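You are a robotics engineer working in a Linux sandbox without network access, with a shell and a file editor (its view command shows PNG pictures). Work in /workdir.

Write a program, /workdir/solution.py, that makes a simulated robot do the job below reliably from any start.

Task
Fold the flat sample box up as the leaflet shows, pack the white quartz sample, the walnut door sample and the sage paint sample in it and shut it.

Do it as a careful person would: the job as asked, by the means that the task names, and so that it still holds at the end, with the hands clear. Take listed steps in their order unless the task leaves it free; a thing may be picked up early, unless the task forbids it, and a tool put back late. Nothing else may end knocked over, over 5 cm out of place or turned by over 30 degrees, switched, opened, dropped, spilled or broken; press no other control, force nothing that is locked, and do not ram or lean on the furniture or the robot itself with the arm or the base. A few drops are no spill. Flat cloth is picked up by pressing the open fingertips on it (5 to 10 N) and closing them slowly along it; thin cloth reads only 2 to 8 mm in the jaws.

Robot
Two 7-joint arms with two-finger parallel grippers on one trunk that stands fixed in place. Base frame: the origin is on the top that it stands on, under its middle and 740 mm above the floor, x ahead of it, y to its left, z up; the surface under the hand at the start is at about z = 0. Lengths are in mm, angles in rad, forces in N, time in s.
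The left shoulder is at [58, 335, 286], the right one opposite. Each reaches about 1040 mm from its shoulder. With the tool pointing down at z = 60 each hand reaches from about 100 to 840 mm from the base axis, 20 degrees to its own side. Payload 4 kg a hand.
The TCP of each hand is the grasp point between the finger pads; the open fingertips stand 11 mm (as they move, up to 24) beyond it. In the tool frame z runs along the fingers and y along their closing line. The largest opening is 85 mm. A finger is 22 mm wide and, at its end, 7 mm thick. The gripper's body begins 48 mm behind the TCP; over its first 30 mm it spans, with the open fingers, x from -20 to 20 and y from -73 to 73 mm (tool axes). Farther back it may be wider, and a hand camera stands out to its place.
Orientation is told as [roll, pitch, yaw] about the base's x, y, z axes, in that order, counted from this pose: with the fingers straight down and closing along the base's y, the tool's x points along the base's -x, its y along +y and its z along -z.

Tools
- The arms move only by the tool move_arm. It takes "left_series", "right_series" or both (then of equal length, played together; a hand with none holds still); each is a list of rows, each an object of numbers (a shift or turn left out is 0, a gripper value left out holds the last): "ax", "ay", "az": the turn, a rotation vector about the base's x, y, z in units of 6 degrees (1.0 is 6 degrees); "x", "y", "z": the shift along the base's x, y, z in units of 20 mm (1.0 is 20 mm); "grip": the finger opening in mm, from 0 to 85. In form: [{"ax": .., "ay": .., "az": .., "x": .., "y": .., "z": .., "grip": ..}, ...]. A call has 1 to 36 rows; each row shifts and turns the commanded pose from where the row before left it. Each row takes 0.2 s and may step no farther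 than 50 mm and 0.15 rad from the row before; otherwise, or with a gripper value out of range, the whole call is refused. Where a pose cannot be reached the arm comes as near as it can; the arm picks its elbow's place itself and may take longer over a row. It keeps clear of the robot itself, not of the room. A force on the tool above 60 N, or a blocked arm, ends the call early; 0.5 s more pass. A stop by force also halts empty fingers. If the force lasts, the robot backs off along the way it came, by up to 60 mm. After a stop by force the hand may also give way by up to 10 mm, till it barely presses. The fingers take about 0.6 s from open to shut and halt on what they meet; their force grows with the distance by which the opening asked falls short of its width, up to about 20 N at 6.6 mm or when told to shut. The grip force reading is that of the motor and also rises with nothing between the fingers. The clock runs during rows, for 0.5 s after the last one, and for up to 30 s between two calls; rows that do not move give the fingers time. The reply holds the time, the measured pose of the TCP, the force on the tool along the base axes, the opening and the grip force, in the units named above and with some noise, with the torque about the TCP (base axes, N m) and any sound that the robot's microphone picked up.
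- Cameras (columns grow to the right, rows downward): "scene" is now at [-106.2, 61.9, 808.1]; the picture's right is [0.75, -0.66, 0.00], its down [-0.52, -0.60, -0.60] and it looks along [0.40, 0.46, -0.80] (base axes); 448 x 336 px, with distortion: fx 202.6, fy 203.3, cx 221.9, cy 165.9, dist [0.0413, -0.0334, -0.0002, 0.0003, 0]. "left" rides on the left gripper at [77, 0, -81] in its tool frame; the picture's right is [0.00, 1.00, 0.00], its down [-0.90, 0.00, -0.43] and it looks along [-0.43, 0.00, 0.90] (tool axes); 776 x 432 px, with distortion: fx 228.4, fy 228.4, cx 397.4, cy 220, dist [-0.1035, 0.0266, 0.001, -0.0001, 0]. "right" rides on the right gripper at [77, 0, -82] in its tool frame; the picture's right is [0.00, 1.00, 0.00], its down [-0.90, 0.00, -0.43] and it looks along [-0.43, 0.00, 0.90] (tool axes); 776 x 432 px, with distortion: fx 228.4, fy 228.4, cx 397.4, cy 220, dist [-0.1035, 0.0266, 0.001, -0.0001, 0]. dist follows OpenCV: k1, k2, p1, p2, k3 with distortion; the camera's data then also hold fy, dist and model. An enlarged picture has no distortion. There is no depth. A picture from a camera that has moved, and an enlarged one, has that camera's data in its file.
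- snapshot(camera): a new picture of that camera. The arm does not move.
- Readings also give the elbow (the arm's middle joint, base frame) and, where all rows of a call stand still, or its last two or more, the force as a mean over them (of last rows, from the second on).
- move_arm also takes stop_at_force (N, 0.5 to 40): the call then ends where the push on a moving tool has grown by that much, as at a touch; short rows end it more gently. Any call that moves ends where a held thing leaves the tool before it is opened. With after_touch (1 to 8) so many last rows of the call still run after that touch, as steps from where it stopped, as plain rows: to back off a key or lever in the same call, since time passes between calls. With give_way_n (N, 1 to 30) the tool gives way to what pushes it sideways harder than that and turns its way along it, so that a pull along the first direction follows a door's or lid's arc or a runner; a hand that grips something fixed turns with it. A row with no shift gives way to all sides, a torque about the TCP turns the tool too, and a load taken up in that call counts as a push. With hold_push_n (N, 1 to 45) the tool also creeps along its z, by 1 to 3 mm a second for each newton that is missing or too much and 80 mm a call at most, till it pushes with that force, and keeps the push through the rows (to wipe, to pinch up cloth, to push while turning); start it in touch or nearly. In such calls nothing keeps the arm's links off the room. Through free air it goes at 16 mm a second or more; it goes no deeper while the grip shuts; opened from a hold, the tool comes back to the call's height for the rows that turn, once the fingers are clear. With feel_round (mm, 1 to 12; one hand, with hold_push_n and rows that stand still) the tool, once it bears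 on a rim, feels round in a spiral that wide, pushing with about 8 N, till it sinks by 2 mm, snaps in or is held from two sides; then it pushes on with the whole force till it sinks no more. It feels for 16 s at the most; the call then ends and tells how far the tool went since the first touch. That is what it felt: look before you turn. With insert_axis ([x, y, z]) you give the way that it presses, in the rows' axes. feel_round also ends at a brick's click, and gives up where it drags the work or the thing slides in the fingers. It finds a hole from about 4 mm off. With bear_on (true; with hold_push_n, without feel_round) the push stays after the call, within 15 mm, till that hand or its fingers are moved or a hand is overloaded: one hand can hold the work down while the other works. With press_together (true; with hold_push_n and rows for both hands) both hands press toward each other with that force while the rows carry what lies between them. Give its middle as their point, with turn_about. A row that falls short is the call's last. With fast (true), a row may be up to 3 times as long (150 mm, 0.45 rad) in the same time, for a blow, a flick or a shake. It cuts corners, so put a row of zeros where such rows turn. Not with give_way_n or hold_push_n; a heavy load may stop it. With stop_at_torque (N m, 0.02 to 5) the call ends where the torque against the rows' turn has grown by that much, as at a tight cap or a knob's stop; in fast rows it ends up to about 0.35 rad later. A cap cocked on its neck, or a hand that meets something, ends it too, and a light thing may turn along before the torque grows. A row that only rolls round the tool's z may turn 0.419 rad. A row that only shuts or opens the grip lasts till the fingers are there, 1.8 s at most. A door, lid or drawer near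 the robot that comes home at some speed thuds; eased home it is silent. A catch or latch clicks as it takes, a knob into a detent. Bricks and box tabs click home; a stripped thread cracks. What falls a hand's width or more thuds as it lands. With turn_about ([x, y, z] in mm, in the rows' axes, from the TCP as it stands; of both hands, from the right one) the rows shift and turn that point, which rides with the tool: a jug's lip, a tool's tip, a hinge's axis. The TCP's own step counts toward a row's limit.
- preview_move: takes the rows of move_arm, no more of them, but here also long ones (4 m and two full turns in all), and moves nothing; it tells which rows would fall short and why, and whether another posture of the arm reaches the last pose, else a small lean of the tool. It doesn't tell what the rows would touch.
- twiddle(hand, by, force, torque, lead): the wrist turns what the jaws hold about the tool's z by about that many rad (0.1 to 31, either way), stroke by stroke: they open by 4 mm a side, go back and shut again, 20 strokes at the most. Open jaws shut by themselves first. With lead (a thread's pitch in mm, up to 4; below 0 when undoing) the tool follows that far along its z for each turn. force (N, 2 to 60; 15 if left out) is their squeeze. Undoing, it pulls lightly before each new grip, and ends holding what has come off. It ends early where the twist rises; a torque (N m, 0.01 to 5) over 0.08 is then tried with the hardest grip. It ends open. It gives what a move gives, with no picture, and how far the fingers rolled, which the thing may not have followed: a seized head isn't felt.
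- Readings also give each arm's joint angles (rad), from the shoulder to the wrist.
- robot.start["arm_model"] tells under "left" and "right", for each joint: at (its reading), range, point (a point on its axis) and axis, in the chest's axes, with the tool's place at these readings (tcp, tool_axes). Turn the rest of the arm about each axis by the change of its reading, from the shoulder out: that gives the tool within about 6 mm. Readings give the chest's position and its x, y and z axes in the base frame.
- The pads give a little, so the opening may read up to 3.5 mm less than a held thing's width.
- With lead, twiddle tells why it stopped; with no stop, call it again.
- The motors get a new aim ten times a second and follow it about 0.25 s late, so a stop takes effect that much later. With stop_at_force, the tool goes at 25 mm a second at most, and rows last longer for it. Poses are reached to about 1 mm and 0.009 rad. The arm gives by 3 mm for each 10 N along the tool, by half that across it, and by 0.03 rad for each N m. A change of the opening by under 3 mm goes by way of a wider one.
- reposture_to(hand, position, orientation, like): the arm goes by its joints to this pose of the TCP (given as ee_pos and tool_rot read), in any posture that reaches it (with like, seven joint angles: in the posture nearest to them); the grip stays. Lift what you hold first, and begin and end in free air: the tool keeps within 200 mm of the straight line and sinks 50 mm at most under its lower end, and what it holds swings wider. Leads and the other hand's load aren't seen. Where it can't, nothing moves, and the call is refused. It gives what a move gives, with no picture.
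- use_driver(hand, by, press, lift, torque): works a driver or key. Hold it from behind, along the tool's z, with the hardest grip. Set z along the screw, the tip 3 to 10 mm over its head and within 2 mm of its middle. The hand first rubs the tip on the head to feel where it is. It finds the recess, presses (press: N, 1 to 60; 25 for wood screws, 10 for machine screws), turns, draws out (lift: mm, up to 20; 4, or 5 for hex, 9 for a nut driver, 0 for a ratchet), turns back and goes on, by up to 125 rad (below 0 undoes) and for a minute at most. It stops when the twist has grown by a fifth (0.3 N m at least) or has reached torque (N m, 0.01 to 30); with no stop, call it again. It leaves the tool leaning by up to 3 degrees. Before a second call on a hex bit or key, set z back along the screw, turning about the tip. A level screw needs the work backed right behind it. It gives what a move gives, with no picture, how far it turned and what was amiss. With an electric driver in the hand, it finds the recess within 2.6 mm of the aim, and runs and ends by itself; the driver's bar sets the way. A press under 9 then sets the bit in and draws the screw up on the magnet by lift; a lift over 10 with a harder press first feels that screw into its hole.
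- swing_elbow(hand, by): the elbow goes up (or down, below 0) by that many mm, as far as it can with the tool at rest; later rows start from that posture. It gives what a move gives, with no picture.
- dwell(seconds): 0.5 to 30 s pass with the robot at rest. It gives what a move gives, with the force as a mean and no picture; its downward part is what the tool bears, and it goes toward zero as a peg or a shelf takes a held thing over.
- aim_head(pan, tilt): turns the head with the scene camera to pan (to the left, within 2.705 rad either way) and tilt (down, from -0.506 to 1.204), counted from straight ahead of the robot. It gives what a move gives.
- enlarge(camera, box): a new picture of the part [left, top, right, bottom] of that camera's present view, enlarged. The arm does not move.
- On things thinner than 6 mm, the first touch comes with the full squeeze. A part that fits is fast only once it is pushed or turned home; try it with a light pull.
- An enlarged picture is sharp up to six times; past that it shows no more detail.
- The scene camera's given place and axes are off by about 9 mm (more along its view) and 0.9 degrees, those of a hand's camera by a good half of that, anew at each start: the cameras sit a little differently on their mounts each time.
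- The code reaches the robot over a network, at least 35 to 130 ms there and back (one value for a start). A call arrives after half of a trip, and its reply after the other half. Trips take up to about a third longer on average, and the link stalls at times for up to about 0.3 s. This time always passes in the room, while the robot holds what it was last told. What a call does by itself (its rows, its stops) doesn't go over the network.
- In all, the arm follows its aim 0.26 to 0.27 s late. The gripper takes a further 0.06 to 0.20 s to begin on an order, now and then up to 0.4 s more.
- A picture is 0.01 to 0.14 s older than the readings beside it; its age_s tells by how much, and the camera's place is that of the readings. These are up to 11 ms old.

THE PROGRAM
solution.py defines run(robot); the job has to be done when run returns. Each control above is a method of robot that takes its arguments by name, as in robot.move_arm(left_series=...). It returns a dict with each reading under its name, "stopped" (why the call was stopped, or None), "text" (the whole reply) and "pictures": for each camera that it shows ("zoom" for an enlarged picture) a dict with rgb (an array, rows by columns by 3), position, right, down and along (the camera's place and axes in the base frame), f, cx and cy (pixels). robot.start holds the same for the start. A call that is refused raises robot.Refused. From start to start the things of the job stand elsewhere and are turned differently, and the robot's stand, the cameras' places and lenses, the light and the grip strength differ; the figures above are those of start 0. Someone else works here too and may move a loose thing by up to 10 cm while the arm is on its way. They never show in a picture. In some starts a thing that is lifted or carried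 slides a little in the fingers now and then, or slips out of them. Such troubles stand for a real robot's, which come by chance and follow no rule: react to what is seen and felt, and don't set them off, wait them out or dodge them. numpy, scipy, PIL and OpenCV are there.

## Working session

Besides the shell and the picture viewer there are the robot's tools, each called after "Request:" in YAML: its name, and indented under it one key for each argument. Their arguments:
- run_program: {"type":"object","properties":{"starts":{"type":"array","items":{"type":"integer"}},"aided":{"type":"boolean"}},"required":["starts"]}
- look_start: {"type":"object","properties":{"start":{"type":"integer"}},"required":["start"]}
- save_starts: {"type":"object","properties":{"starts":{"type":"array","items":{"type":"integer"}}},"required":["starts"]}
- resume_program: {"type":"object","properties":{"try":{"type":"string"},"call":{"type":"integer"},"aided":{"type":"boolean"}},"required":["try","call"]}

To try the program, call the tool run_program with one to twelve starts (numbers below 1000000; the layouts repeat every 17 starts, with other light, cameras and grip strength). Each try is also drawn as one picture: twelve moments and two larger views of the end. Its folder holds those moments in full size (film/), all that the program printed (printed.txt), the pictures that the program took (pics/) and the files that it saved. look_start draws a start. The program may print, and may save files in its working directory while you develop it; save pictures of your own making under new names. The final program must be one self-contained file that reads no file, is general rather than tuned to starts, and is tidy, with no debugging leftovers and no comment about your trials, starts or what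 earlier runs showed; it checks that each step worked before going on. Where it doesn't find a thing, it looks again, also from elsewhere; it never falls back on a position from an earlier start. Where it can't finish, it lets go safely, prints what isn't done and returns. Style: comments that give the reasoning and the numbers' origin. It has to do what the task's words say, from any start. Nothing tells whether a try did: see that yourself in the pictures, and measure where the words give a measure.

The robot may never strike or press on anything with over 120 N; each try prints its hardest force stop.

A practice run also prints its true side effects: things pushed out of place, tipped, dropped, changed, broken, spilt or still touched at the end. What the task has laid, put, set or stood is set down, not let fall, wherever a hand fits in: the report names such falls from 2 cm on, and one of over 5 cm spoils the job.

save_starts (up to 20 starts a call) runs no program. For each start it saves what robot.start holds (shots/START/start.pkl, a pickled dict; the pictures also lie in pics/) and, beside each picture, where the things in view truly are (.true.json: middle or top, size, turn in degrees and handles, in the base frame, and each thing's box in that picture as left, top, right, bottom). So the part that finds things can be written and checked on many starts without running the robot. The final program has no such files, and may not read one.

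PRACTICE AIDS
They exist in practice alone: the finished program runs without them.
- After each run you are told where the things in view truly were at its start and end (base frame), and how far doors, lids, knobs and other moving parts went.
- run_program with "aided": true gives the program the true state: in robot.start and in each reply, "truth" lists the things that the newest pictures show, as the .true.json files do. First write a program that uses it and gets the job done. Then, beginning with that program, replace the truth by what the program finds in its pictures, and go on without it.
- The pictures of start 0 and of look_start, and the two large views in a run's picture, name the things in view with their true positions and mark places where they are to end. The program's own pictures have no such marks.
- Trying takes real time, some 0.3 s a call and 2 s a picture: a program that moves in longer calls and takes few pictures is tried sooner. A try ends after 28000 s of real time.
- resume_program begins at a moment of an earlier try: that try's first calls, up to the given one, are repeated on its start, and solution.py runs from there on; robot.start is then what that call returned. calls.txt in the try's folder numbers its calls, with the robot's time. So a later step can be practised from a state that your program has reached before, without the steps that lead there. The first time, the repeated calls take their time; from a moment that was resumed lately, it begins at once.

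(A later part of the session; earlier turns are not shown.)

```bash
cd /workdir; cat dev/src/10_geometry.py dev/src/30_box.py dev/src/50_motion.py
```

```text
import itertools
import re

import cv2
import numpy as np
from scipy import ndimage, optimize, sparse, spatial
from scipy.sparse import csgraph
from scipy.spatial.transform import Rotation

HANDS = ("left", "right")
CAMERAS = ("scene",) + HANDS
OTHER = {"left": "right", "right": "left"}
EX, EY, UP = np.eye(3)
TOOL_DOWN = np.diag([-1.0, 1.0, -1.0])  # the tool's axes where tool_rot reads zero


class Trouble(Exception):
    """A step did not work; the caller may try it again or give up."""


class OutOfReach(Trouble):
    """A step cannot be done with the box where it lies."""


class NoRoute(OutOfReach):
    """An arm cannot get to a posture from where it is."""


class Moved(Trouble):
    """A thing is not where it was when the hand set out for it."""


# --------------------------------------------------------------------------- geometry

def unit(v):
    return v / np.maximum(np.linalg.norm(v, axis=-1, keepdims=True), 1e-9)


def turn(axis, degrees):
    """Rotation matrices about one axis, by one angle or by an array of them."""
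    x, y, z = np.asarray(axis, float) / np.linalg.norm(axis)
    cross = np.array([[0, -z, y], [z, 0, -x], [-y, x, 0]])
    angle = np.radians(np.asarray(degrees, float))[..., None, None]
    return np.eye(3) + np.sin(angle) * cross + (1 - np.cos(angle)) * (cross @ cross)


def rotvec(R):
    return Rotation.from_matrix(R.reshape(-1, 3, 3)).as_rotvec().reshape(R.shape[:-2] + (3,))


def tool_axes(z, y):
    """The tool's rotation with the fingers along z, closing as nearly along y as can be."""
    z = unit(np.asarray(z, float))
    y = unit(y - z * (z @ y))
    return np.column_stack([np.cross(y, z), y, z])


def wrap(degrees, period=360.0):
    return (degrees + period / 2) % period - period / 2


def placed(place):
    """Rotation and shift of a place (x, y, yaw in degrees) on the table."""
    place = np.asarray(place, float)
    return turn(UP, place[..., 2]), place * [1.0, 1.0, 0.0]


class Solids:
    """A set of oriented boxes with rounded edges; a box with two zero sizes is a rod."""

    def __init__(self, items=()):
        self.items = list(items)  # each: middle, axes (columns), half sizes, rounding

    def __add__(self, other):
        return Solids(self.items + other.items)

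    def moved(self, R, t):
        return Solids((R @ c + t, R @ A, h, r) for c, A, h, r in self.items)

    def distance(self, points):
        """How far each point is from the nearest solid (zero, less the rounding, inside)."""
        flat = np.ascontiguousarray(points.reshape(-1, 3).T, np.float32)
        best = np.full(flat.shape[1], 1e4, np.float32)
        for c, A, half, rounding in self.items:
            q = np.abs(np.float32(A.T) @ flat - np.float32(A.T @ c)[:, None])
            q = np.maximum(q - np.float32(half)[:, None], 0)
            np.minimum(best, np.sqrt((q * q).sum(0)) - rounding, out=best)
        return best.reshape(points.shape[:-1])


def solid(middle, half, axes=np.eye(3), rounding=0.0):
    return np.asarray(middle, float), axes, np.asarray(half, float), rounding


def gap_between(a, radii_a, b, radii_b):
    """Smallest gap between sphere sets a (n, s, 3) and b (m, t, 3), as an n by m table."""
    fa, fb = np.float32(a.reshape(-1, 3)), np.float32(np.swapaxes(b, 0, 1))
    own, best = (fa * fa).sum(1), np.full((len(b), len(fa)), 1e4, np.float32)
    for centres, radius in zip(fb, np.float32(radii_b)):
        squared = centres @ (-2 * fa.T) + own + (centres * centres).sum(1)[:, None]
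        np.minimum(best, np.sqrt(np.abs(squared)) - radius, out=best)
    return (best.reshape(len(b), len(a), -1) - np.float32(radii_a)).min(2).T


# --------------------------------------------------------------------------- the box

# The blank, measured in pictures of it. Its frame: origin under the middle of the floor,
# x toward the front wall, z up. The card is 3 mm thick and creases in its middle plane.
CARD = 3.0
FLOOR_X, FLOOR_Y, WALL = 96.5, 91.5, 50.0
TOP_X, INNER_X, INNER_END = 147.7, 154.4, 201.0
LID_X, FLAP_X, FLAP_END = -147.6, -330.8, -373.4
LID_Y, WING_END = 87.7, 129.6
EAR_X, EAR = 93.0, 58.5
SIDES = {"left": -1, "right": 1}


def make_panels():
    """name: parent, a point of the crease, the way from it to the free edge, the outline."""
    def mirrored(half):
        return half + [(x, -y) for x, y in reversed(half)]

    panels = {
        "floor": (None, (0, 0), (1, 0), mirrored([(-FLOOR_X, FLOOR_Y), (FLOOR_X, FLOOR_Y)])),
        "front wall": ("floor", (FLOOR_X, 0), (1, 0),
                       mirrored([(FLOOR_X, FLOOR_Y), (TOP_X, FLOOR_Y)])),
        "wall top": ("front wall", (TOP_X, 0), (1, 0), mirrored([(TOP_X, 88), (INNER_X, 88)])),
        "inner wall": ("wall top", (INNER_X, 0), (1, 0),
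                       mirrored([(INNER_X, 88), (INNER_END, 85.5)])),
        "back wall": ("floor", (-FLOOR_X, 0), (-1, 0),
                      mirrored([(LID_X, FLOOR_Y), (-FLOOR_X, FLOOR_Y)])),
        "lid": ("back wall", (LID_X, 0), (-1, 0), mirrored([(FLAP_X, LID_Y), (LID_X, LID_Y)])),
        "lid flap": ("lid", (FLAP_X, 0), (-1, 0), mirrored([(FLAP_END, 69.5), (FLAP_X, 81.5)])),
    }
    for side, s in SIDES.items():
        hinge, edge = s * FLOOR_Y, s * (FLOOR_Y + WALL)
        panels[side + " side"] = ("floor", (0, hinge), (0, s), [
            (-EAR_X, hinge), (EAR_X, hinge), (EAR_X, edge), (-EAR_X, edge)])
        for end, e in (("front", 1), ("back", -1)):
            panels[f"{side} {end} ear"] = (side + " side", (e * EAR_X, s * 116), (e, 0), [
                (e * x, s * y) for x, y in [(EAR_X, 94), (EAR_X + EAR, 94), (EAR_X + EAR, 129),
                                            (133, 140), (EAR_X, 140)]])
        panels[side + " lid wing"] = ("lid", (-265, s * LID_Y), (0, s), [
            (x, s * y) for x, y in [(-154.5, LID_Y), (-156, 97), (-170, 112.5), (-201, WING_END),
                                    (-307, WING_END), (-324, LID_Y)]])
    return panels


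PANELS = make_panels()
PANEL_NUMBER = {name: number for number, name in enumerate(PANELS)}
EARS = [name for name in PANELS if name.endswith("ear")]
WINGS = [side + " lid wing" for side in SIDES]
ROLL = ["front wall", "wall top", "inner wall"]
LID_FLAPS = ["lid flap"] + WINGS
BACK, LID_LENGTH, LID_REACH = -LID_X - FLOOR_X, LID_X - FLAP_X, -FLAP_X - FLOOR_X


def crease(name):
    """A point of a panel's crease, the way to its free edge and the axis that folds it up."""
    _, point, out, _ = PANELS[name]
    out = np.array([*out, 0.0])
    return np.array([*point, CARD / 2]), out, np.cross(out, UP)


def riding_on(name):
    """The numbers of a panel and of all that hang on it."""
    return [PANEL_NUMBER[name]] + [number for other in PANELS if PANELS[other][0] == name
                                   for number in riding_on(other)]


def outline(name, height=CARD / 2):
    return np.array([(x, y, height) for x, y in PANELS[name][3]], float)


def panel_frames(angles):
    """For each panel the rotation and shift from its flat place to its folded one."""
    frames = {"floor": (np.eye(3), np.zeros(3))}
    for name, (parent, *_) in PANELS.items():
        if parent:
            point, _, axis = crease(name)
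            R, t = frames[parent]
            fold = turn(axis, angles.get(name, 0.0))
            frames[name] = (R @ fold, t + R @ (point - fold @ point))
    return frames


def raised_solids(angles, without=()):
    """The panels that stand off the table, in the box's frame."""
    items = []
    for name, (R, t) in panel_frames(angles).items():
        flat = outline(name)
        if name not in without and (flat @ R.T + t)[:, 2].max() > 6:
            low, high = flat.min(0), flat.max(0)
            items.append(solid(R @ (low + high) / 2 + t, (high - low) / 2, R, CARD / 2))
    return Solids(items)


def standing_walls(angles):
    """The walls by which a hand could take the box."""
    walls = [side + " side" for side in SIDES if angles.get(side + " side", 0) > 70]
    return walls + ["front wall"] * int(angles.get("wall top", 0) > 75)


def box_points(angles, spacing=22.0):
    """Points all along the panels' edges, in the box's frame."""
    points = []
    for name, (R, t) in panel_frames(angles).items():
        corners = outline(name) @ R.T + t
        for a, b in zip(corners, np.roll(corners, -1, 0)):
            count = int(np.linalg.norm(b - a) / spacing) + 1
            points.append(np.linspace(a, b, count, endpoint=False))
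    return np.vstack(points)


# --------------------------------------------------------------------------- moving

def tool_pose(reply, hand):
    return (np.array(reply[hand + "_ee_pos"], float),
            Rotation.from_euler("xyz", reply[hand + "_tool_rot"]).as_matrix() @ TOOL_DOWN)


class Hands:
    """Sends paths of TCP poses to the robot and keeps its newest readings."""

    def __init__(self, robot):
        self.robot, self.reply = robot, robot.start
        self.arms = {hand: Arm(robot.start, hand) for hand in HANDS}
        self.aim = {hand: self.pose(hand) for hand in HANDS}  # rows count from the last aim
        self.passed = 0  # how many of its poses the last stopped move had passed
        self.grip = {hand: min(self.width(hand), 85.0) for hand in HANDS}

    def pose(self, hand):
        return tool_pose(self.reply, hand)

    def joints(self, hand):
        return np.array(self.reply[hand + "_joint angles"], float)

    def force(self, hand):
        return np.array(self.reply[hand + "_ft_force"], float)

    def give(self, hand):
        return self.arms[hand].give(self.joints(hand))[1]

    def width(self, hand):
        return float(self.reply[hand + "_grip_width"])

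    def move(self, hand, P, R=None, opening=None, step=45.0, angle=0.14, **options):
        """Goes through the poses in rows of at most `step` mm; tells why it stopped, if it did."""
        P = np.reshape(P, (-1, 3))
        R = np.broadcast_to(self.aim[hand][1] if R is None else R, (len(P), 3, 3))
        opening = np.broadcast_to(self.grip[hand] if opening is None else opening, len(P))
        keys = (np.vstack([self.aim[hand][0], P]), np.concatenate([self.aim[hand][1][None], R]))
        numbers = densify(*keys, np.arange(len(P) + 1), step, angle)[2]
        P, R, opening = densify(*keys, np.r_[self.grip[hand], opening], step, angle)
        done = 0
        while done < len(P):
            rows, (at, facing) = [], self.aim[hand]
            for k in range(done, min(done + 36, len(P))):
                values = np.r_[(P[k] - at) / 20, np.degrees(rotvec(R[k] @ facing.T)) / 6]
                rows.append(dict(zip(("x", "y", "z", "ax", "ay", "az"), values.tolist())))
                # The jaws take a step of under 3 mm by way of a wider opening, so gather those.
                change = abs(opening[k] - self.grip[hand])
                if change >= 3.5 or (change > 1.5 and k == len(P) - 1):
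                    rows[-1]["grip"] = self.grip[hand] = float(np.clip(opening[k], 0, 85))
                at, facing = P[k], R[k]
            done += len(rows)
            self.reply = self.robot.move_arm(**{hand + "_series": rows}, **options)
            self.aim[hand] = at, facing
            why = self.reply["stopped"] or ("out of reach" in self.reply["text"] and "out of reach")
            # A stop or a kept push shifts the robot's aim; in free air it is where the hand is.
            astray = (np.linalg.norm(self.force(hand)) < 3
                      and np.linalg.norm(self.pose(hand)[0] - at) > 3)
            if why or astray or "hold_push_n" in options:
                self.aim[hand] = self.pose(hand)
            if why:
                row = re.search(r"in row (\d+)", why)
                at_row = done - len(rows) + (int(row.group(1)) - 1 if row else 0)
                self.passed = int(np.ceil(numbers[min(at_row, len(P) - 1)] - 1e-6)) - 1
                self.grip[hand] = float(opening[min(at_row, len(P) - 1)])
                return why
        return None

    def must_move(self, hand, P, R=None, opening=None, **options):
        why = self.move(hand, P, R, opening, **options)
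        if why:
            raise Trouble(f"the {hand} hand was stopped: {why}")

    def glide(self, hand, P, R, opening, **options):
        """A move in which card may come and go between the fingers.

        The robot stops when it does, as if it had dropped something; the path then goes on.
        """
        for _ in range(8):
            why = self.move(hand, P, R, opening, **options)
            if not why or "left the tool" not in why:
                break
            P, R, opening = P[self.passed:], R[self.passed:], opening[self.passed:]
        return why

    def work(self, hand, P, R, opening, **options):
        why = self.glide(hand, P, R, opening, **options)
        if why:
            raise Trouble(f"the {hand} hand was stopped: {why}")

    def shift(self, hand, by, **options):
        return self.move(hand, self.aim[hand][0] + by, **options)

    def wait(self, hand, rows=2, **options):
        """Rows that stand still: the arm catches up, and the force is read as a mean."""
        return self.move(hand, np.tile(self.aim[hand][0], (rows, 1)), **options)

    def settle(self, hand, position):
        """Makes up for the arm's give: shifts the aim till the TCP itself is in this position."""
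        for _ in range(3):
            short = position - self.pose(hand)[0]
            if np.linalg.norm(short) > 1:
                self.work(hand, np.tile(self.aim[hand][0] + np.clip(short, -6, 6), (3, 1)),
                          np.tile(self.aim[hand][1], (3, 1, 1)), [self.grip[hand]] * 3)

    def bear_down(self, hand, force, rows, sideways=np.zeros(3), **options):
        """Presses down with up to this force, and sideways with that; tells the force it took.

        The arm gives aslant, and pressing straight down would drag the box along. So the tool
        creeps the way that the arm gives.
        """
        joints, give = self.arms[hand].give(self.joints(hand))
        axis = unit(give @ -UP)
        force = min(force, MOST_GIVE / np.linalg.norm(joints @ UP))
        for push in force * np.array([1, 0.85, 0.7]):
            to = self.aim[hand][0] + give @ (sideways + self.force(hand) * [1, 1, 0])
            if not self.move(hand, [to] * rows, hold_push_n=float((sideways - push * UP) @ axis),
                             insert_axis=axis.tolist(), **options):
                break
        return self.force(hand)[2]

    def set_grip(self, hand, opening):
        self.grip[hand] = float(opening)
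        self.reply = self.robot.move_arm(**{hand + "_series": [{"grip": float(opening)}]})

    def reposture(self, hand, q):
        _, _, P, R = self.arms[hand].forward(q)
        angles = Rotation.from_matrix(R @ TOOL_DOWN).as_euler("xyz")
        try:
            self.reply = self.robot.reposture_to(hand=hand, position=P.tolist(),
                                                 orientation=angles.tolist(), like=q.tolist())
        except self.robot.Refused as refusal:
            raise NoRoute(f"the {hand} arm refused a posture: {refusal}")
        self.aim[hand] = self.pose(hand)
        if self.reply["stopped"]:
            raise Trouble(f"the {hand} arm was stopped: {self.reply['stopped']}")

    def travel(self, hand, goal, around, rng, opening=None, load=0.0):
        """Takes an arm through free air to the posture `goal`; False if there is no route.

        What it holds reaches no farther than `load` from the TCP. Where the robot refuses a route
        as too near to itself, a wider one is sought.
        """
        for berth in (0, 25, 50):
            body = Solids((c, A, h, r + berth) for c, A, h, r in ROBOT_BODY.items[2:] if berth)
            try:
                return self.take_route(hand, goal, around + body, rng, opening, load)
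            except NoRoute:
                continue
        return False

    def take_route(self, hand, goal, around, rng, opening, load):
        arm = self.arms[hand]
        widths = {self.grip[hand], self.grip[hand] if opening is None else opening}

        def room_of(q):
            _, _, at, facing = arm.forward(q)
            rooms = [posture_room(arm, q, width, around) for width in widths]
            rooms.append(200 * (-facing[..., 2, 2] - 0.2))  # the hand keeps hanging
            if load:
                rooms.append(np.minimum(around.distance(at), at[..., 2]) - load)
            return np.min(rooms, axis=0)

        start = self.joints(hand)
        route = find_route(arm, start, goal, room_of, rng)
        if route is None:
            return False
        line = np.vstack([joint_line(a, b, 0.06)[1:] for a, b in zip(route, route[1:])])
        _, _, P, R = arm.forward(line)
        # Rows are three times as quick as reposture_to, but the elbow then goes its own way.
        drifted, kept = arm.follow(start, P, R)
        rest = joint_line(drifted[-1], goal)
        least = min(MARGIN + 4, room_of(np.array([start, goal])).min() - 3)
        if (kept.all() and np.abs(goal - drifted[-1]).max() < 0.8
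                and room_of(np.vstack([drifted, rest])).min() > least):
            keys = row_indices(P, R)
            self.must_move(hand, P[keys], R[keys], opening, step=49.0, angle=0.148)
            if np.abs(self.joints(hand) - goal).max() > 0.05:
                self.reposture(hand, goal)
        else:
            if opening is not None and abs(opening - self.grip[hand]) > 1:
                self.set_grip(hand, opening)
            for a, b in zip(route, route[1:]):
                # In short pieces, so that it has no cause to pick a path of its own.
                _, _, P, _ = arm.forward(joint_line(a, b))
                pieces = int(np.linalg.norm(np.diff(P, axis=0), axis=1).sum() / 250) + 1
                for q in np.linspace(a, b, pieces + 1)[1:]:
                    self.reposture(hand, q)
        return True


def row_indices(P, R):
    """Thins a finely cut path out to the poses that one row each can reach."""
    keys, last = [0], 0
    for k in range(1, len(P) - 1):
        turned = np.linalg.norm(rotvec(R[k + 1] @ R[last].T))
        if np.linalg.norm(P[k + 1] - P[last]) > 48 or turned > 0.145:
            keys.append(k)
            last = k
    return keys + [len(P) - 1]
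```

```bash
cd /workdir; cat dev/src/45_strokes.py
```

```text
# --------------------------------------------------------------------------- the strokes

HOVER = 78.0  # fingertip height that clears the standing walls
LEANS = (0, -12, 12, -24, 24, -34, 34)


def hold_ways(spots, beside):
    """Shut fingertips press the card on the table; they lean only the way that they are stiff."""
    def make(spot, heading, lean, roll):
        R = turn(UP, heading) @ turn(EY, lean) @ turn(UP, roll) @ TOOL_DOWN
        low = np.abs(R[2, :2]) @ TIP_HALF
        tip = np.array([(*spot, HOVER), (*spot, CARD)]) + low * UP
        return tip - TIP * R[:, 2], [R, R], [0, 0]

    choices = [(lean * 0.25 + lean ** 2 / 200 + 2 * (roll > 0), (spot, heading, lean, roll))
               for spot in spots for heading in range(0, 360, 30) for lean in (0, 14, 27, 38)
               for roll in (0, 180) if lean or not roll]
    return Ways(make, choices, beside, room=8.0)


class EdgeStroke:
    """Fingertips that work on a panel from beyond its free edge, narrow side first.

    Points are (way out from the crease, height) of the fingertips' foremost and lowest part.
    """

    def __init__(self, name, along, lean, flip, opening=0.0, yaw=0.0):
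        point, self.out, self.axis = crease(name)
        self.origin, self.opening = point * [1, 1, 0] + along * self.axis, opening
        slant = turn(UP, yaw) @ turn(self.out, lean)
        self.R = slant @ tool_axes(-UP, flip * self.axis)
        tips = tip_reach(opening) * self.R[:, 2]
        self.corners = tips + (np.outer([-1, 1], (opening / 2 + TIP_HALF[1]) * self.axis)
                               - TIP_HALF[0] * self.out) @ slant.T
        self.edge = ((tips @ self.axis) * self.axis + (self.corners @ self.out).min() * self.out
                     + self.corners[:, 2].min() * UP)

    def poses(self, points):
        points = np.array(points, float)
        P = self.origin + points[:, :1] * self.out + points[:, 1:] * UP - self.edge
        return P, np.repeat(self.R[None], len(P), 0), np.full(len(P), self.opening)


STRIDE_YAW = 6.0


def lifting_stroke(name, along, lean, flip):
    """How the fingertips begin to lift a flat panel. For the long front flap they stand apart, on
    either side of the gap between its tabs, and the one that the lean will raise is in front."""
    if name in ROLL:
        return EdgeStroke(name, along, -lean / 8, flip, 36.0, STRIDE_YAW * np.sign(lean))
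    return EdgeStroke(name, along, lean, flip)


def push_points(length, deepest, under=14.0):
    """Where the fingertips go to push a slightly raised panel over to `deepest` degrees.

    Up to the upright their side bears on the panel's edge, then their end on its back.
    """
    points = [(length + 14, 2.0), (length - 4, 2.0)]
    for a in np.radians(np.linspace(36, deepest, int((deepest - 36) / 9) + 2)):
        radius = length - under * np.clip((np.degrees(a) - 70) / 25, 0, 1)
        drop = under * np.clip((95 - np.degrees(a)) / 25, 0, 1)
        points.append((radius * np.cos(a) + CARD / 2 * np.sin(a),
                       CARD / 2 * (1 - np.cos(a)) + radius * np.sin(a) - drop))
    return points


def edge_ways(name, points, alongs, beside):
    """Ways to lift a flat panel and push it through `points`, from and to above the walls."""
    points = np.array(points, float)
    keys = points[np.linspace(0, len(points) - 1, 4).astype(int)]
    landing = [(keys[0, 0] + 8, HOVER), (keys[0, 0] + 8, 0)]
    keys = np.vstack([keys[1:], (keys[-1, 0], HOVER + 10)])

    def make(*choice):
        return map(np.concatenate, zip(lifting_stroke(name, *choice).poses(landing),
                                       EdgeStroke(name, *choice).poses(keys)))

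    return finger_ways(make, alongs, beside, (-12, 12) if name in ROLL else LEANS)


def ear_path(name, angles, sweep, heading, lean, roll):
    """The side of the shut fingers takes an ear round its upright crease, through `sweep`.

    The push also tips the side wall inward, and the ear's end then drags on the card under it.
    So the fingertips begin low and far out, and rise only once the ear is well on its way.
    """
    R = turn(UP, heading) @ turn(EY, lean) @ turn(UP, roll) @ TOOL_DOWN
    side, shift = panel_frames(angles)[PANELS[name][0]]
    point, out, axis = crease(name)
    fingers = np.array(list(itertools.product((-11, 11), (-7, 7), (0, -24)))) @ R.T
    tips = []
    for angle in sweep:
        share = np.clip(angle / 70, 0, 1)
        height = 17 + 8 * share
        point[1] = np.sign(point[1]) * (FLOOR_Y + height)
        fold = side @ turn(axis, angle)
        back = -fold[:, 2]
        standoff = CARD / 2 - (fingers @ back).min()
        tip = side @ point + shift + (45 - 7 * share) * fold @ out + standoff * back
        tips.append([*tip[:2], height + np.abs(R[2, :2]) @ TIP_HALF])
    tips = np.array([[*tips[0][:2], HOVER], *tips, [*tips[-1][:2], HOVER]])
    return tips - TIP * R[:, 2], np.repeat(R[None], len(tips), 0), np.zeros(len(tips))


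def ear_ways(name, angles, sweep, beside):
    """Early in the sweep the fingertips have to lead: the hand may not lean over the ear."""
    side = panel_frames(angles)[PANELS[name][0]][0]
    backs = -(side @ turn(crease(name)[2], np.array([0.0, 40.0])))[:, :, 2]
    choices = [(lean * 0.25 + lean ** 2 / 150, (heading, lean, roll))
               for heading in range(0, 360, 30) for lean in (0, 14, 26)
               for roll in (0, 90, 180, 270) if lean or not roll
               if (backs @ turn(UP, heading) @ EX).min() * lean > -0.5]
    return Ways(lambda *choice: ear_path(name, angles, sweep, *choice), choices, beside)


def stand_path(name, along, lean, flip):
    """The side of the shut fingers pushes a side wall from outside to just past the upright."""
    return EdgeStroke(name, along, lean, flip).poses(
        [(24, HOVER), (24, 30), (-5, 30), (14, 34), (14, HOVER)])


def finger_ways(make, alongs, beside, leans=LEANS):
    """Ways for a stroke that may be made anywhere along a crease, and leaning along it."""
    return Ways(make, [(abs(lean) * 0.2 + lean ** 2 / 150 + abs(along) * 0.04, (along, lean, flip))
                       for along in alongs for lean in leans for flip in (-1, 1)], beside)


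def jaw_poses(name, lines, along, lean, flip):
    """Poses of jaws that close across a panel's crease, leaning along it by `lean`.

    Each line: the outer fingertip's place (out from the crease, height), the tool's tilt outward
    and the opening.
    """
    point, out, axis = crease(name)
    P, R = [], []
    for x, z, tilt, opening in lines:
        upright = turn(axis, -tilt) @ tool_axes(-UP, flip * out)
        middle = (point * [1, 1, 0] + along * axis + x * out + z * UP
                  - opening / 2 * flip * upright[:, 1])
        leaning = upright @ turn(EY, lean * flip)
        P.append(middle - TIP_HALF[0] * abs(np.sin(np.radians(lean))) * upright[:, 2] / 2
                 - tip_reach(opening) * leaning[:, 2])
        R.append(leaning)
    return np.array(P), np.array(R), np.array(lines, float)[:, 3]


def jaw_ways(name, lines, alongs, beside):
    choices = [(abs(lean) * 0.3 + lean ** 2 / 100 + abs(along) * 0.04, (along, lean, flip))
               for along in alongs for lean in LEANS for flip in (-1, 1)]
    return Ways(lambda *choice: jaw_poses(name, lines, *choice), choices, beside)


def inner_wall_line(angles):
    """The inner wall's crease and its free edge, each as (out from the front crease, height)."""
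    R, t = panel_frames(angles)["inner wall"]
    ends = np.array([(INNER_X, 0, CARD / 2), (INNER_END, 0, CARD / 2)]) @ R.T + t
    return ends[:, [0, 2]] - [FLOOR_X, 0]


def roll_lines(angles):
    """The tip of the inner finger pushes the front wall up and the inner wall over and down. The
    outer finger follows, and keeps the front wall up once the push begins to point outward."""
    def touch(wall, top, slope):
        root = inner_wall_line({"front wall": wall, "wall top": top})[0]
        sine, cosine = np.sin(np.radians(slope)), np.cos(np.radians(slope))
        return root + 32 * np.array([cosine, sine]) + CARD / 2 * np.array([sine, -cosine])

    start, top = angles.get("front wall", 0), angles.get("wall top", 0)
    bend = top + angles.get("inner wall", 0)
    across, along = np.array([0.866, -0.5]), np.array([0.5, 0.866])  # at a tilt of 30 degrees
    tips = [touch(wall, top, wall + bend) + 50 * across for wall in np.linspace(start, 90, 4)]
    tips += [touch(90, slope - 100, slope) + 48 * across for slope in (120, 143)]
    tips = [tips[0] + 22 * across + 50 * along, tips[0] + 22 * across] + tips
    lines = [(*tip, 30, 43) for tip in tips]
    for slope in range(165, 226, 15):
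        x, z = touch(90, min(slope - 100, 96), slope)
        tilt = np.interp(slope, [195, 255], [30, 0])
        outer = np.interp(slope, [165, 195], [6, CARD / 2])
        opening = (outer - x) / np.cos(np.radians(tilt))
        lines.append((outer, z - opening * np.sin(np.radians(tilt)), tilt, opening))
    # The tabs scrape over the floor before they reach their slots. The pads would hold the inner
    # wall down on it, so they shut on its very end.
    return lines + [(1.5, 15, 10, 30), (1.5, 6, 0, 30), (1.5, 6, 0, 10), (11.5, HOVER + 5, 0, 30)]


def seat_path(along, lean, flip):
    """The end of the shut fingers comes down across the wall top."""
    return EdgeStroke("front wall", along, lean, flip).poses([(-15.5, 88), (-15.5, 55)])


def grip_lines(name, angles):
    """Jaws come down over a standing wall and shut on it, half way up."""
    if name == "front wall":
        middle = 3.35 - CARD - 3.7  # the roll is 9.7 mm thick, inward of its crease
    else:
        middle = 30 * np.cos(np.radians(angles[name]))
    return [(middle + 24, HOVER, 0, 48), (middle + 24, 25, 0, 48), (middle, 25, 0, 0)]


def lift_path(side, lean, flip):
    """The jaws take a standing wing and lift the lid by it, round the back wall's crease.

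    They lean inward as the wing does: bent back to the upright, it would stay so.
    """
    point, _, axis = crease("back wall")
    _, out, wing_axis = crease(side + " lid wing")
    fold = turn(wing_axis, 103.0)
    grip = np.array([-238.0, SIDES[side] * LID_Y, CARD / 2]) + 14 * fold @ out
    P, R, opening = [], [], []
    for wall, above, width in ([(0, 64, 36), (0, 0, 36)] + [(a, 0, 0) for a in range(0, 51, 10)]
                               + [(50, 0, 36), (50, 45, 36)]):
        across = turn(axis, wall) @ fold[:, 2]
        down = turn(axis, lean + 0.4 * wall) @ -UP
        R.append(tool_axes(unit(down - (down @ across) * across), flip * across))
        tip = point + turn(axis, wall) @ (grip - point)
        P.append(tip - (tip_reach(width) + above) * R[-1][:, 2])
        opening.append(width)
    return np.array(P), np.array(R), np.array(opening, float)


def lift_ways(beside):
    choices = [(abs(lean + 10) * 0.25 + (lean + 10) ** 2 / 150, (side, lean, flip))
               for side in SIDES for lean in (-20, -10, 0, 12) for flip in (-1, 1)]
    return Ways(lift_path, choices, beside)


def lid_point(slope):
    """Where a fingertip goes to push the lid from behind to this slope.

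    It is (way out from the back wall's crease, height). Up to 90 degrees the back wall and the
    lid rise as one, with the finger's side at the lid's end. Then the wall stands against the
    ears and the lid goes on alone, with the finger's end on its back.
    """
    a, wall = np.radians([slope, min(slope, 90)])
    radius = np.interp(slope, [70, 95, 150], [LID_LENGTH, LID_LENGTH - 20, 124])
    drop = np.interp(slope, [70, 95], [17, 0])
    return np.array([BACK * np.cos(wall) + radius * np.cos(a) + CARD / 2 * np.sin(a), max(
        BACK * np.sin(wall) + radius * np.sin(a) + CARD / 2 * (1 - np.cos(a)) - drop, 4)])


def slopes(start, end):
    return np.linspace(start, end, int(abs(end - start) / 7) + 2)


def upright_points(slope):
    """The shut fingers come down behind the lid's end, push it just past upright and go back."""
    rise = [lid_point(a) for a in slopes(slope - 4, 98)]
    back = [lid_point(a) for a in slopes(90, 40)]
    return np.array([rise[0] + (25, 90), rise[0] + (25, 0), *rise]), np.array(
        [*back, back[-1] + (30, 70)])


def shut_line(slope, opening=85.0):
    """The rear fingertip pushes the lid, whose end is between the open jaws. As the hand tilts
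    forward, the front fingertip comes to stand before the flap, 10 mm above the flap's edge.
    Once the flap is in, the hand levels out, which keeps that fingertip above the wall top."""
    ahead = np.interp(slope, [TUCKED_SLOPE, SHUT_SLOPE], [0, 7])
    tilt = np.interp(slope, [110, 155, TUCKED_SLOPE, SHUT_SLOPE], [0, -18, -18, 6])
    return *(lid_point(slope) - (ahead, 0)), tilt, opening


def shut_lines(slope):
    x, z, *rest = shut_line(slope - 4)
    return [(x + 15, z + 70, *rest), (x + 15, z, *rest)] + [
        shut_line(a) for a in slopes(slope - 4, TUCK_SLOPE)]


# The flap's edge comes down to the wall top at a slope of 166 degrees; at 170 it is well inside.
TUCK_SLOPE, TUCKED_SLOPE, SHUT_SLOPE = 160.0, 169.5, 181.0
# How deep each crease is folded. Held there for some seconds, card springs back to 0.6 of that.
# The sides yield only 162 degrees, as their ears then bear on the flat walls.
DEEPEST = {"side": 168.0, "ear": 156.0, "front wall": 84.0, "wing": 168.0, "flap": 140.0}
ALONGS = {"side": (0, -50, 50), "front wall": (0,), "wing": (0, -22, 22),
          "flap": (0, -35, 35)}
FLOOR_SPOTS = [(0, 0), (-50, -45), (-50, 45), (50, -45), (50, 45)]
LID_SPOTS = [(-240, 0), (-190, -40), (-190, 40), (-290, -40), (-290, 40), (-175, 0),
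             (-250, -45), (-250, 45)]


def kind_of(name):
    return name if name in DEEPEST else name.split()[-1]


def edge_force(name):
    """The push (N) against a flat panel's edge whose friction then lifts it.

    A crease breaks at 0.22 N m, which takes 10 N on a short panel. The long front flap needs 3 N,
    and with more than 10 N it would buckle and break the wrong crease.
    """
    return 7.0 if name in ROLL else 15.0


def panel_length(name):
    """From a crease to the panel's free edge."""
    point, out, _ = crease(name)
    return ((outline("inner wall" if name in ROLL else name) - point) @ out).max()


def make_step(kind, name, angles):
    """A step of this kind on the named panel, with the box standing as `angles` say."""
    if kind in ("lift", "upright", "shut"):
        moving = ["back wall", "lid"] + LID_FLAPS
    else:
        moving = ROLL if name in ROLL else [name] + [e for e in EARS if PANELS[e][0] == name]
    beside = raised_solids(angles, without=moving)
    stages, shove = [{name: 90}], None
    footing = outline("floor") * 0.8
    if kind in ("crease", "ear"):
        deepest = DEEPEST[kind_of(name)]
        stages.append({name: deepest})
    if kind == "crease":
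        length, alongs = panel_length(name), ALONGS[kind_of(name)]
        work = edge_ways(name, push_points(length, deepest), alongs, beside)
        point, out, axis = crease(name)
        footing = np.vstack([footing] + [point + (length + 36) * out + a * axis for a in alongs])
        shove = -out * edge_force(name)
    elif kind == "ear":
        work = ear_ways(name, angles, [angles.get(name, 0) - 22, 40, 100, deepest], beside)
    elif kind == "stand":
        work = finger_ways(lambda *choice: stand_path(name, *choice), (0, -55, 55), beside)
    elif kind == "roll":
        work = jaw_ways(name, roll_lines(angles), (0, -45, 45), beside)
        stages.append({name: 90, "wall top": 80})
    elif kind == "seat":
        work = finger_ways(seat_path, (0, -40, 40), beside)
    elif kind == "lift":
        work, stages = lift_ways(beside), [{name: 50}]
    else:
        slope = angles.get("back wall", 0) + angles.get("lid", 0)
        if kind == "upright":
            keys = np.vstack(upright_points(slope))[::2]
            work = finger_ways(lambda *choice: EdgeStroke(name, *choice).poses(keys), (0, -45, 45), beside)
        else:
            lines = shut_lines(slope)[::3] + [shut_line(a, 65) for a in (TUCK_SLOPE, TUCKED_SLOPE, SHUT_SLOPE)]
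            work = jaw_ways("back wall", lines, (0, -35, 35), beside)
        stages = [{"back wall": 92, "lid": 12}]
    if name in LID_FLAPS:
        footing = np.vstack([footing, outline("lid")])
    stages = [angles] + [{**angles, **stage} for stage in stages]
    swept = sum((raised_solids(stage, set(PANELS) - set(moving)) for stage in stages[1:]),
                raised_solids(angles))
    hold = None if kind in ("seat", "shut") else hold_ways(
        LID_SPOTS if name in LID_FLAPS else FLOOR_SPOTS, swept)
    return Step(work, hold, stages, footing, shove)


# The samples, measured in pictures; and their places in the box (x, y, turn). The first lies
# across at the back, where the gap between the ears leaves room for a finger. That keeps all
# three 10 mm from where the lid's flap and wings come down, with a finger's room between them.
SAMPLE_HALF = np.array([50.0, 24.0, 10.0])
BERTHS = {"white quartz sample": (-55.0, 0.0, 90.0), "walnut door sample": (24.0, -32.0, 0.0),
          "sage paint sample": (24.0, 32.0, 0.0)}
GRASP_LEANS = (0, -14, 14, -28, 28)
HIGH = 120.0  # a sample is lifted this far if there is no low way for it


def sample_solid(spot):
    return solid((*spot[:2], SAMPLE_HALF[2]), SAMPLE_HALF, turn(UP, spot[2]))


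def grasp_poses(spots, heights, lean, flip):
    """The TCP's poses for a sample held at these spots and heights: the jaws across it, the
    fingertips 5 mm above its underside."""
    R = turn(UP, 90 - 90 * flip) @ turn(EY, lean) @ TOOL_DOWN
    P = (5 + abs(R[2, 0]) * TIP_HALF[0]) * UP - tip_reach(48) * R[:, 2]
    turned, shift = placed(spots)
    return turned @ P + shift + np.outer(heights, UP), turned @ R


def grasp_ways(spot, floor, opening, beside, leans=GRASP_LEANS):
    """Ways to take a sample up from a spot, or to put it down there."""
    return Ways(lambda *grasp: (*grasp_poses([spot] * 2, [floor + HOVER, floor], *grasp), [opening] * 2),
                [(abs(lean) * 0.5, (lean, flip)) for lean in leans for flip in (1, -1)],
                beside, room=0.0)


def sight_ways(lens, target, distances):
    """Poses in which a hand's camera has the target in the part of its view above the fingers."""
    def make(heading, lean, distance):
        R = turn(UP, heading) @ turn(EY, lean) @ TOOL_DOWN
        P = target - R @ (lens + distance * turn(EY, -15) @ UP)
        return [P, P], [R, R], [85, 85]

    return Ways(make, [((distance - distances[0]) / 12 + (15 - lean) * 0.3, (heading, lean, distance))
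                       for distance in distances for heading in range(0, 360, 30)
                       for lean in (15, -3, -20, -35)])


def pack_step(name, angles, workers=HANDS):
    work = grasp_ways(BERTHS[name], CARD, 56.0, raised_solids(angles), leans=GRASP_LEANS[:3])
    return Step(work, None, [angles], outline("floor"), workers=workers)


def after(kind, name, angles):
    """The angles that a step is expected to leave."""
    rest = {"side": 90, "ear": 90, "front wall": 42, "wing": 98, "flap": 80}
    if kind == "crease":
        ears = {ear: -41 for ear in EARS if PANELS[ear][0] == name}
        return {**angles, name: rest[kind_of(name)], **ears}
    if kind == "ear":
        return {**angles, name: rest["ear"], PANELS[name][0]: 81}
    return {**angles, **{
        "stand": {name: 89}, 
        "roll": dict.fromkeys(ROLL + EARS[::2], 90), "lift": {name: 13}, "upright": {name: 36},
        "seat": {}, "pack": {}, "shut": {"back wall": 90, "lid": 90}}[kind]}


def outcomes(kind, name, angles):
    """For the hinges that a step turns, rows of the settings that it may leave, well done or not.

    From one setting to the next, the panel's edge moves by 3 to 4 mm.
    """
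    def row(hinge, low, high, step=4.0):
        return [{hinge: angle} for angle in np.arange(low, high, step)]

    if kind in ("roll", "seat"):
        rolled = {"front wall": 90, "wall top": 84, "inner wall": 95}
        return [[{hinge: share * angle for hinge, angle in rolled.items()} for share in np.linspace(0.2, 1, 50)]]
    if kind in ("lift", "upright"):
        return [row(name, 0, 70, 1.0)]
    if kind == "shut":
        return [[{"back wall": min(slope, 88), "lid": max(slope - 88, 0)} for slope in np.arange(20, 184, 1.3)]]
    if kind == "ear":
        return [row(PANELS[name][0], 66, 102), row(name, -60, 120)]
    if kind == "pack":
        return []
    if name in ROLL:
        return [row(name, 0, 70, 2.0), row("wall top", 0, 44)]
    return [row(name, 0, 125)] + [row(ear, -60, 10) for ear in EARS if PANELS[ear][0] == name and kind == "crease"]


TRAY_STEPS = [("crease", "right side"), ("crease", "left side"), ("ear", "right back ear"),
              ("ear", "right front ear"), ("stand", "right side"), ("ear", "left front ear"),
              ("ear", "left back ear"), ("stand", "left side"), ("crease", "front wall"),
              ("roll", "front wall"), ("seat", "front wall")]
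LID_STEPS = [("crease", name) for name in LID_FLAPS] + [("lift", "back wall"),
                                                         ("upright", "back wall")]
STEPS = TRAY_STEPS + LID_STEPS + [("pack", name) for name in BERTHS] + [("shut", "lid")]
```

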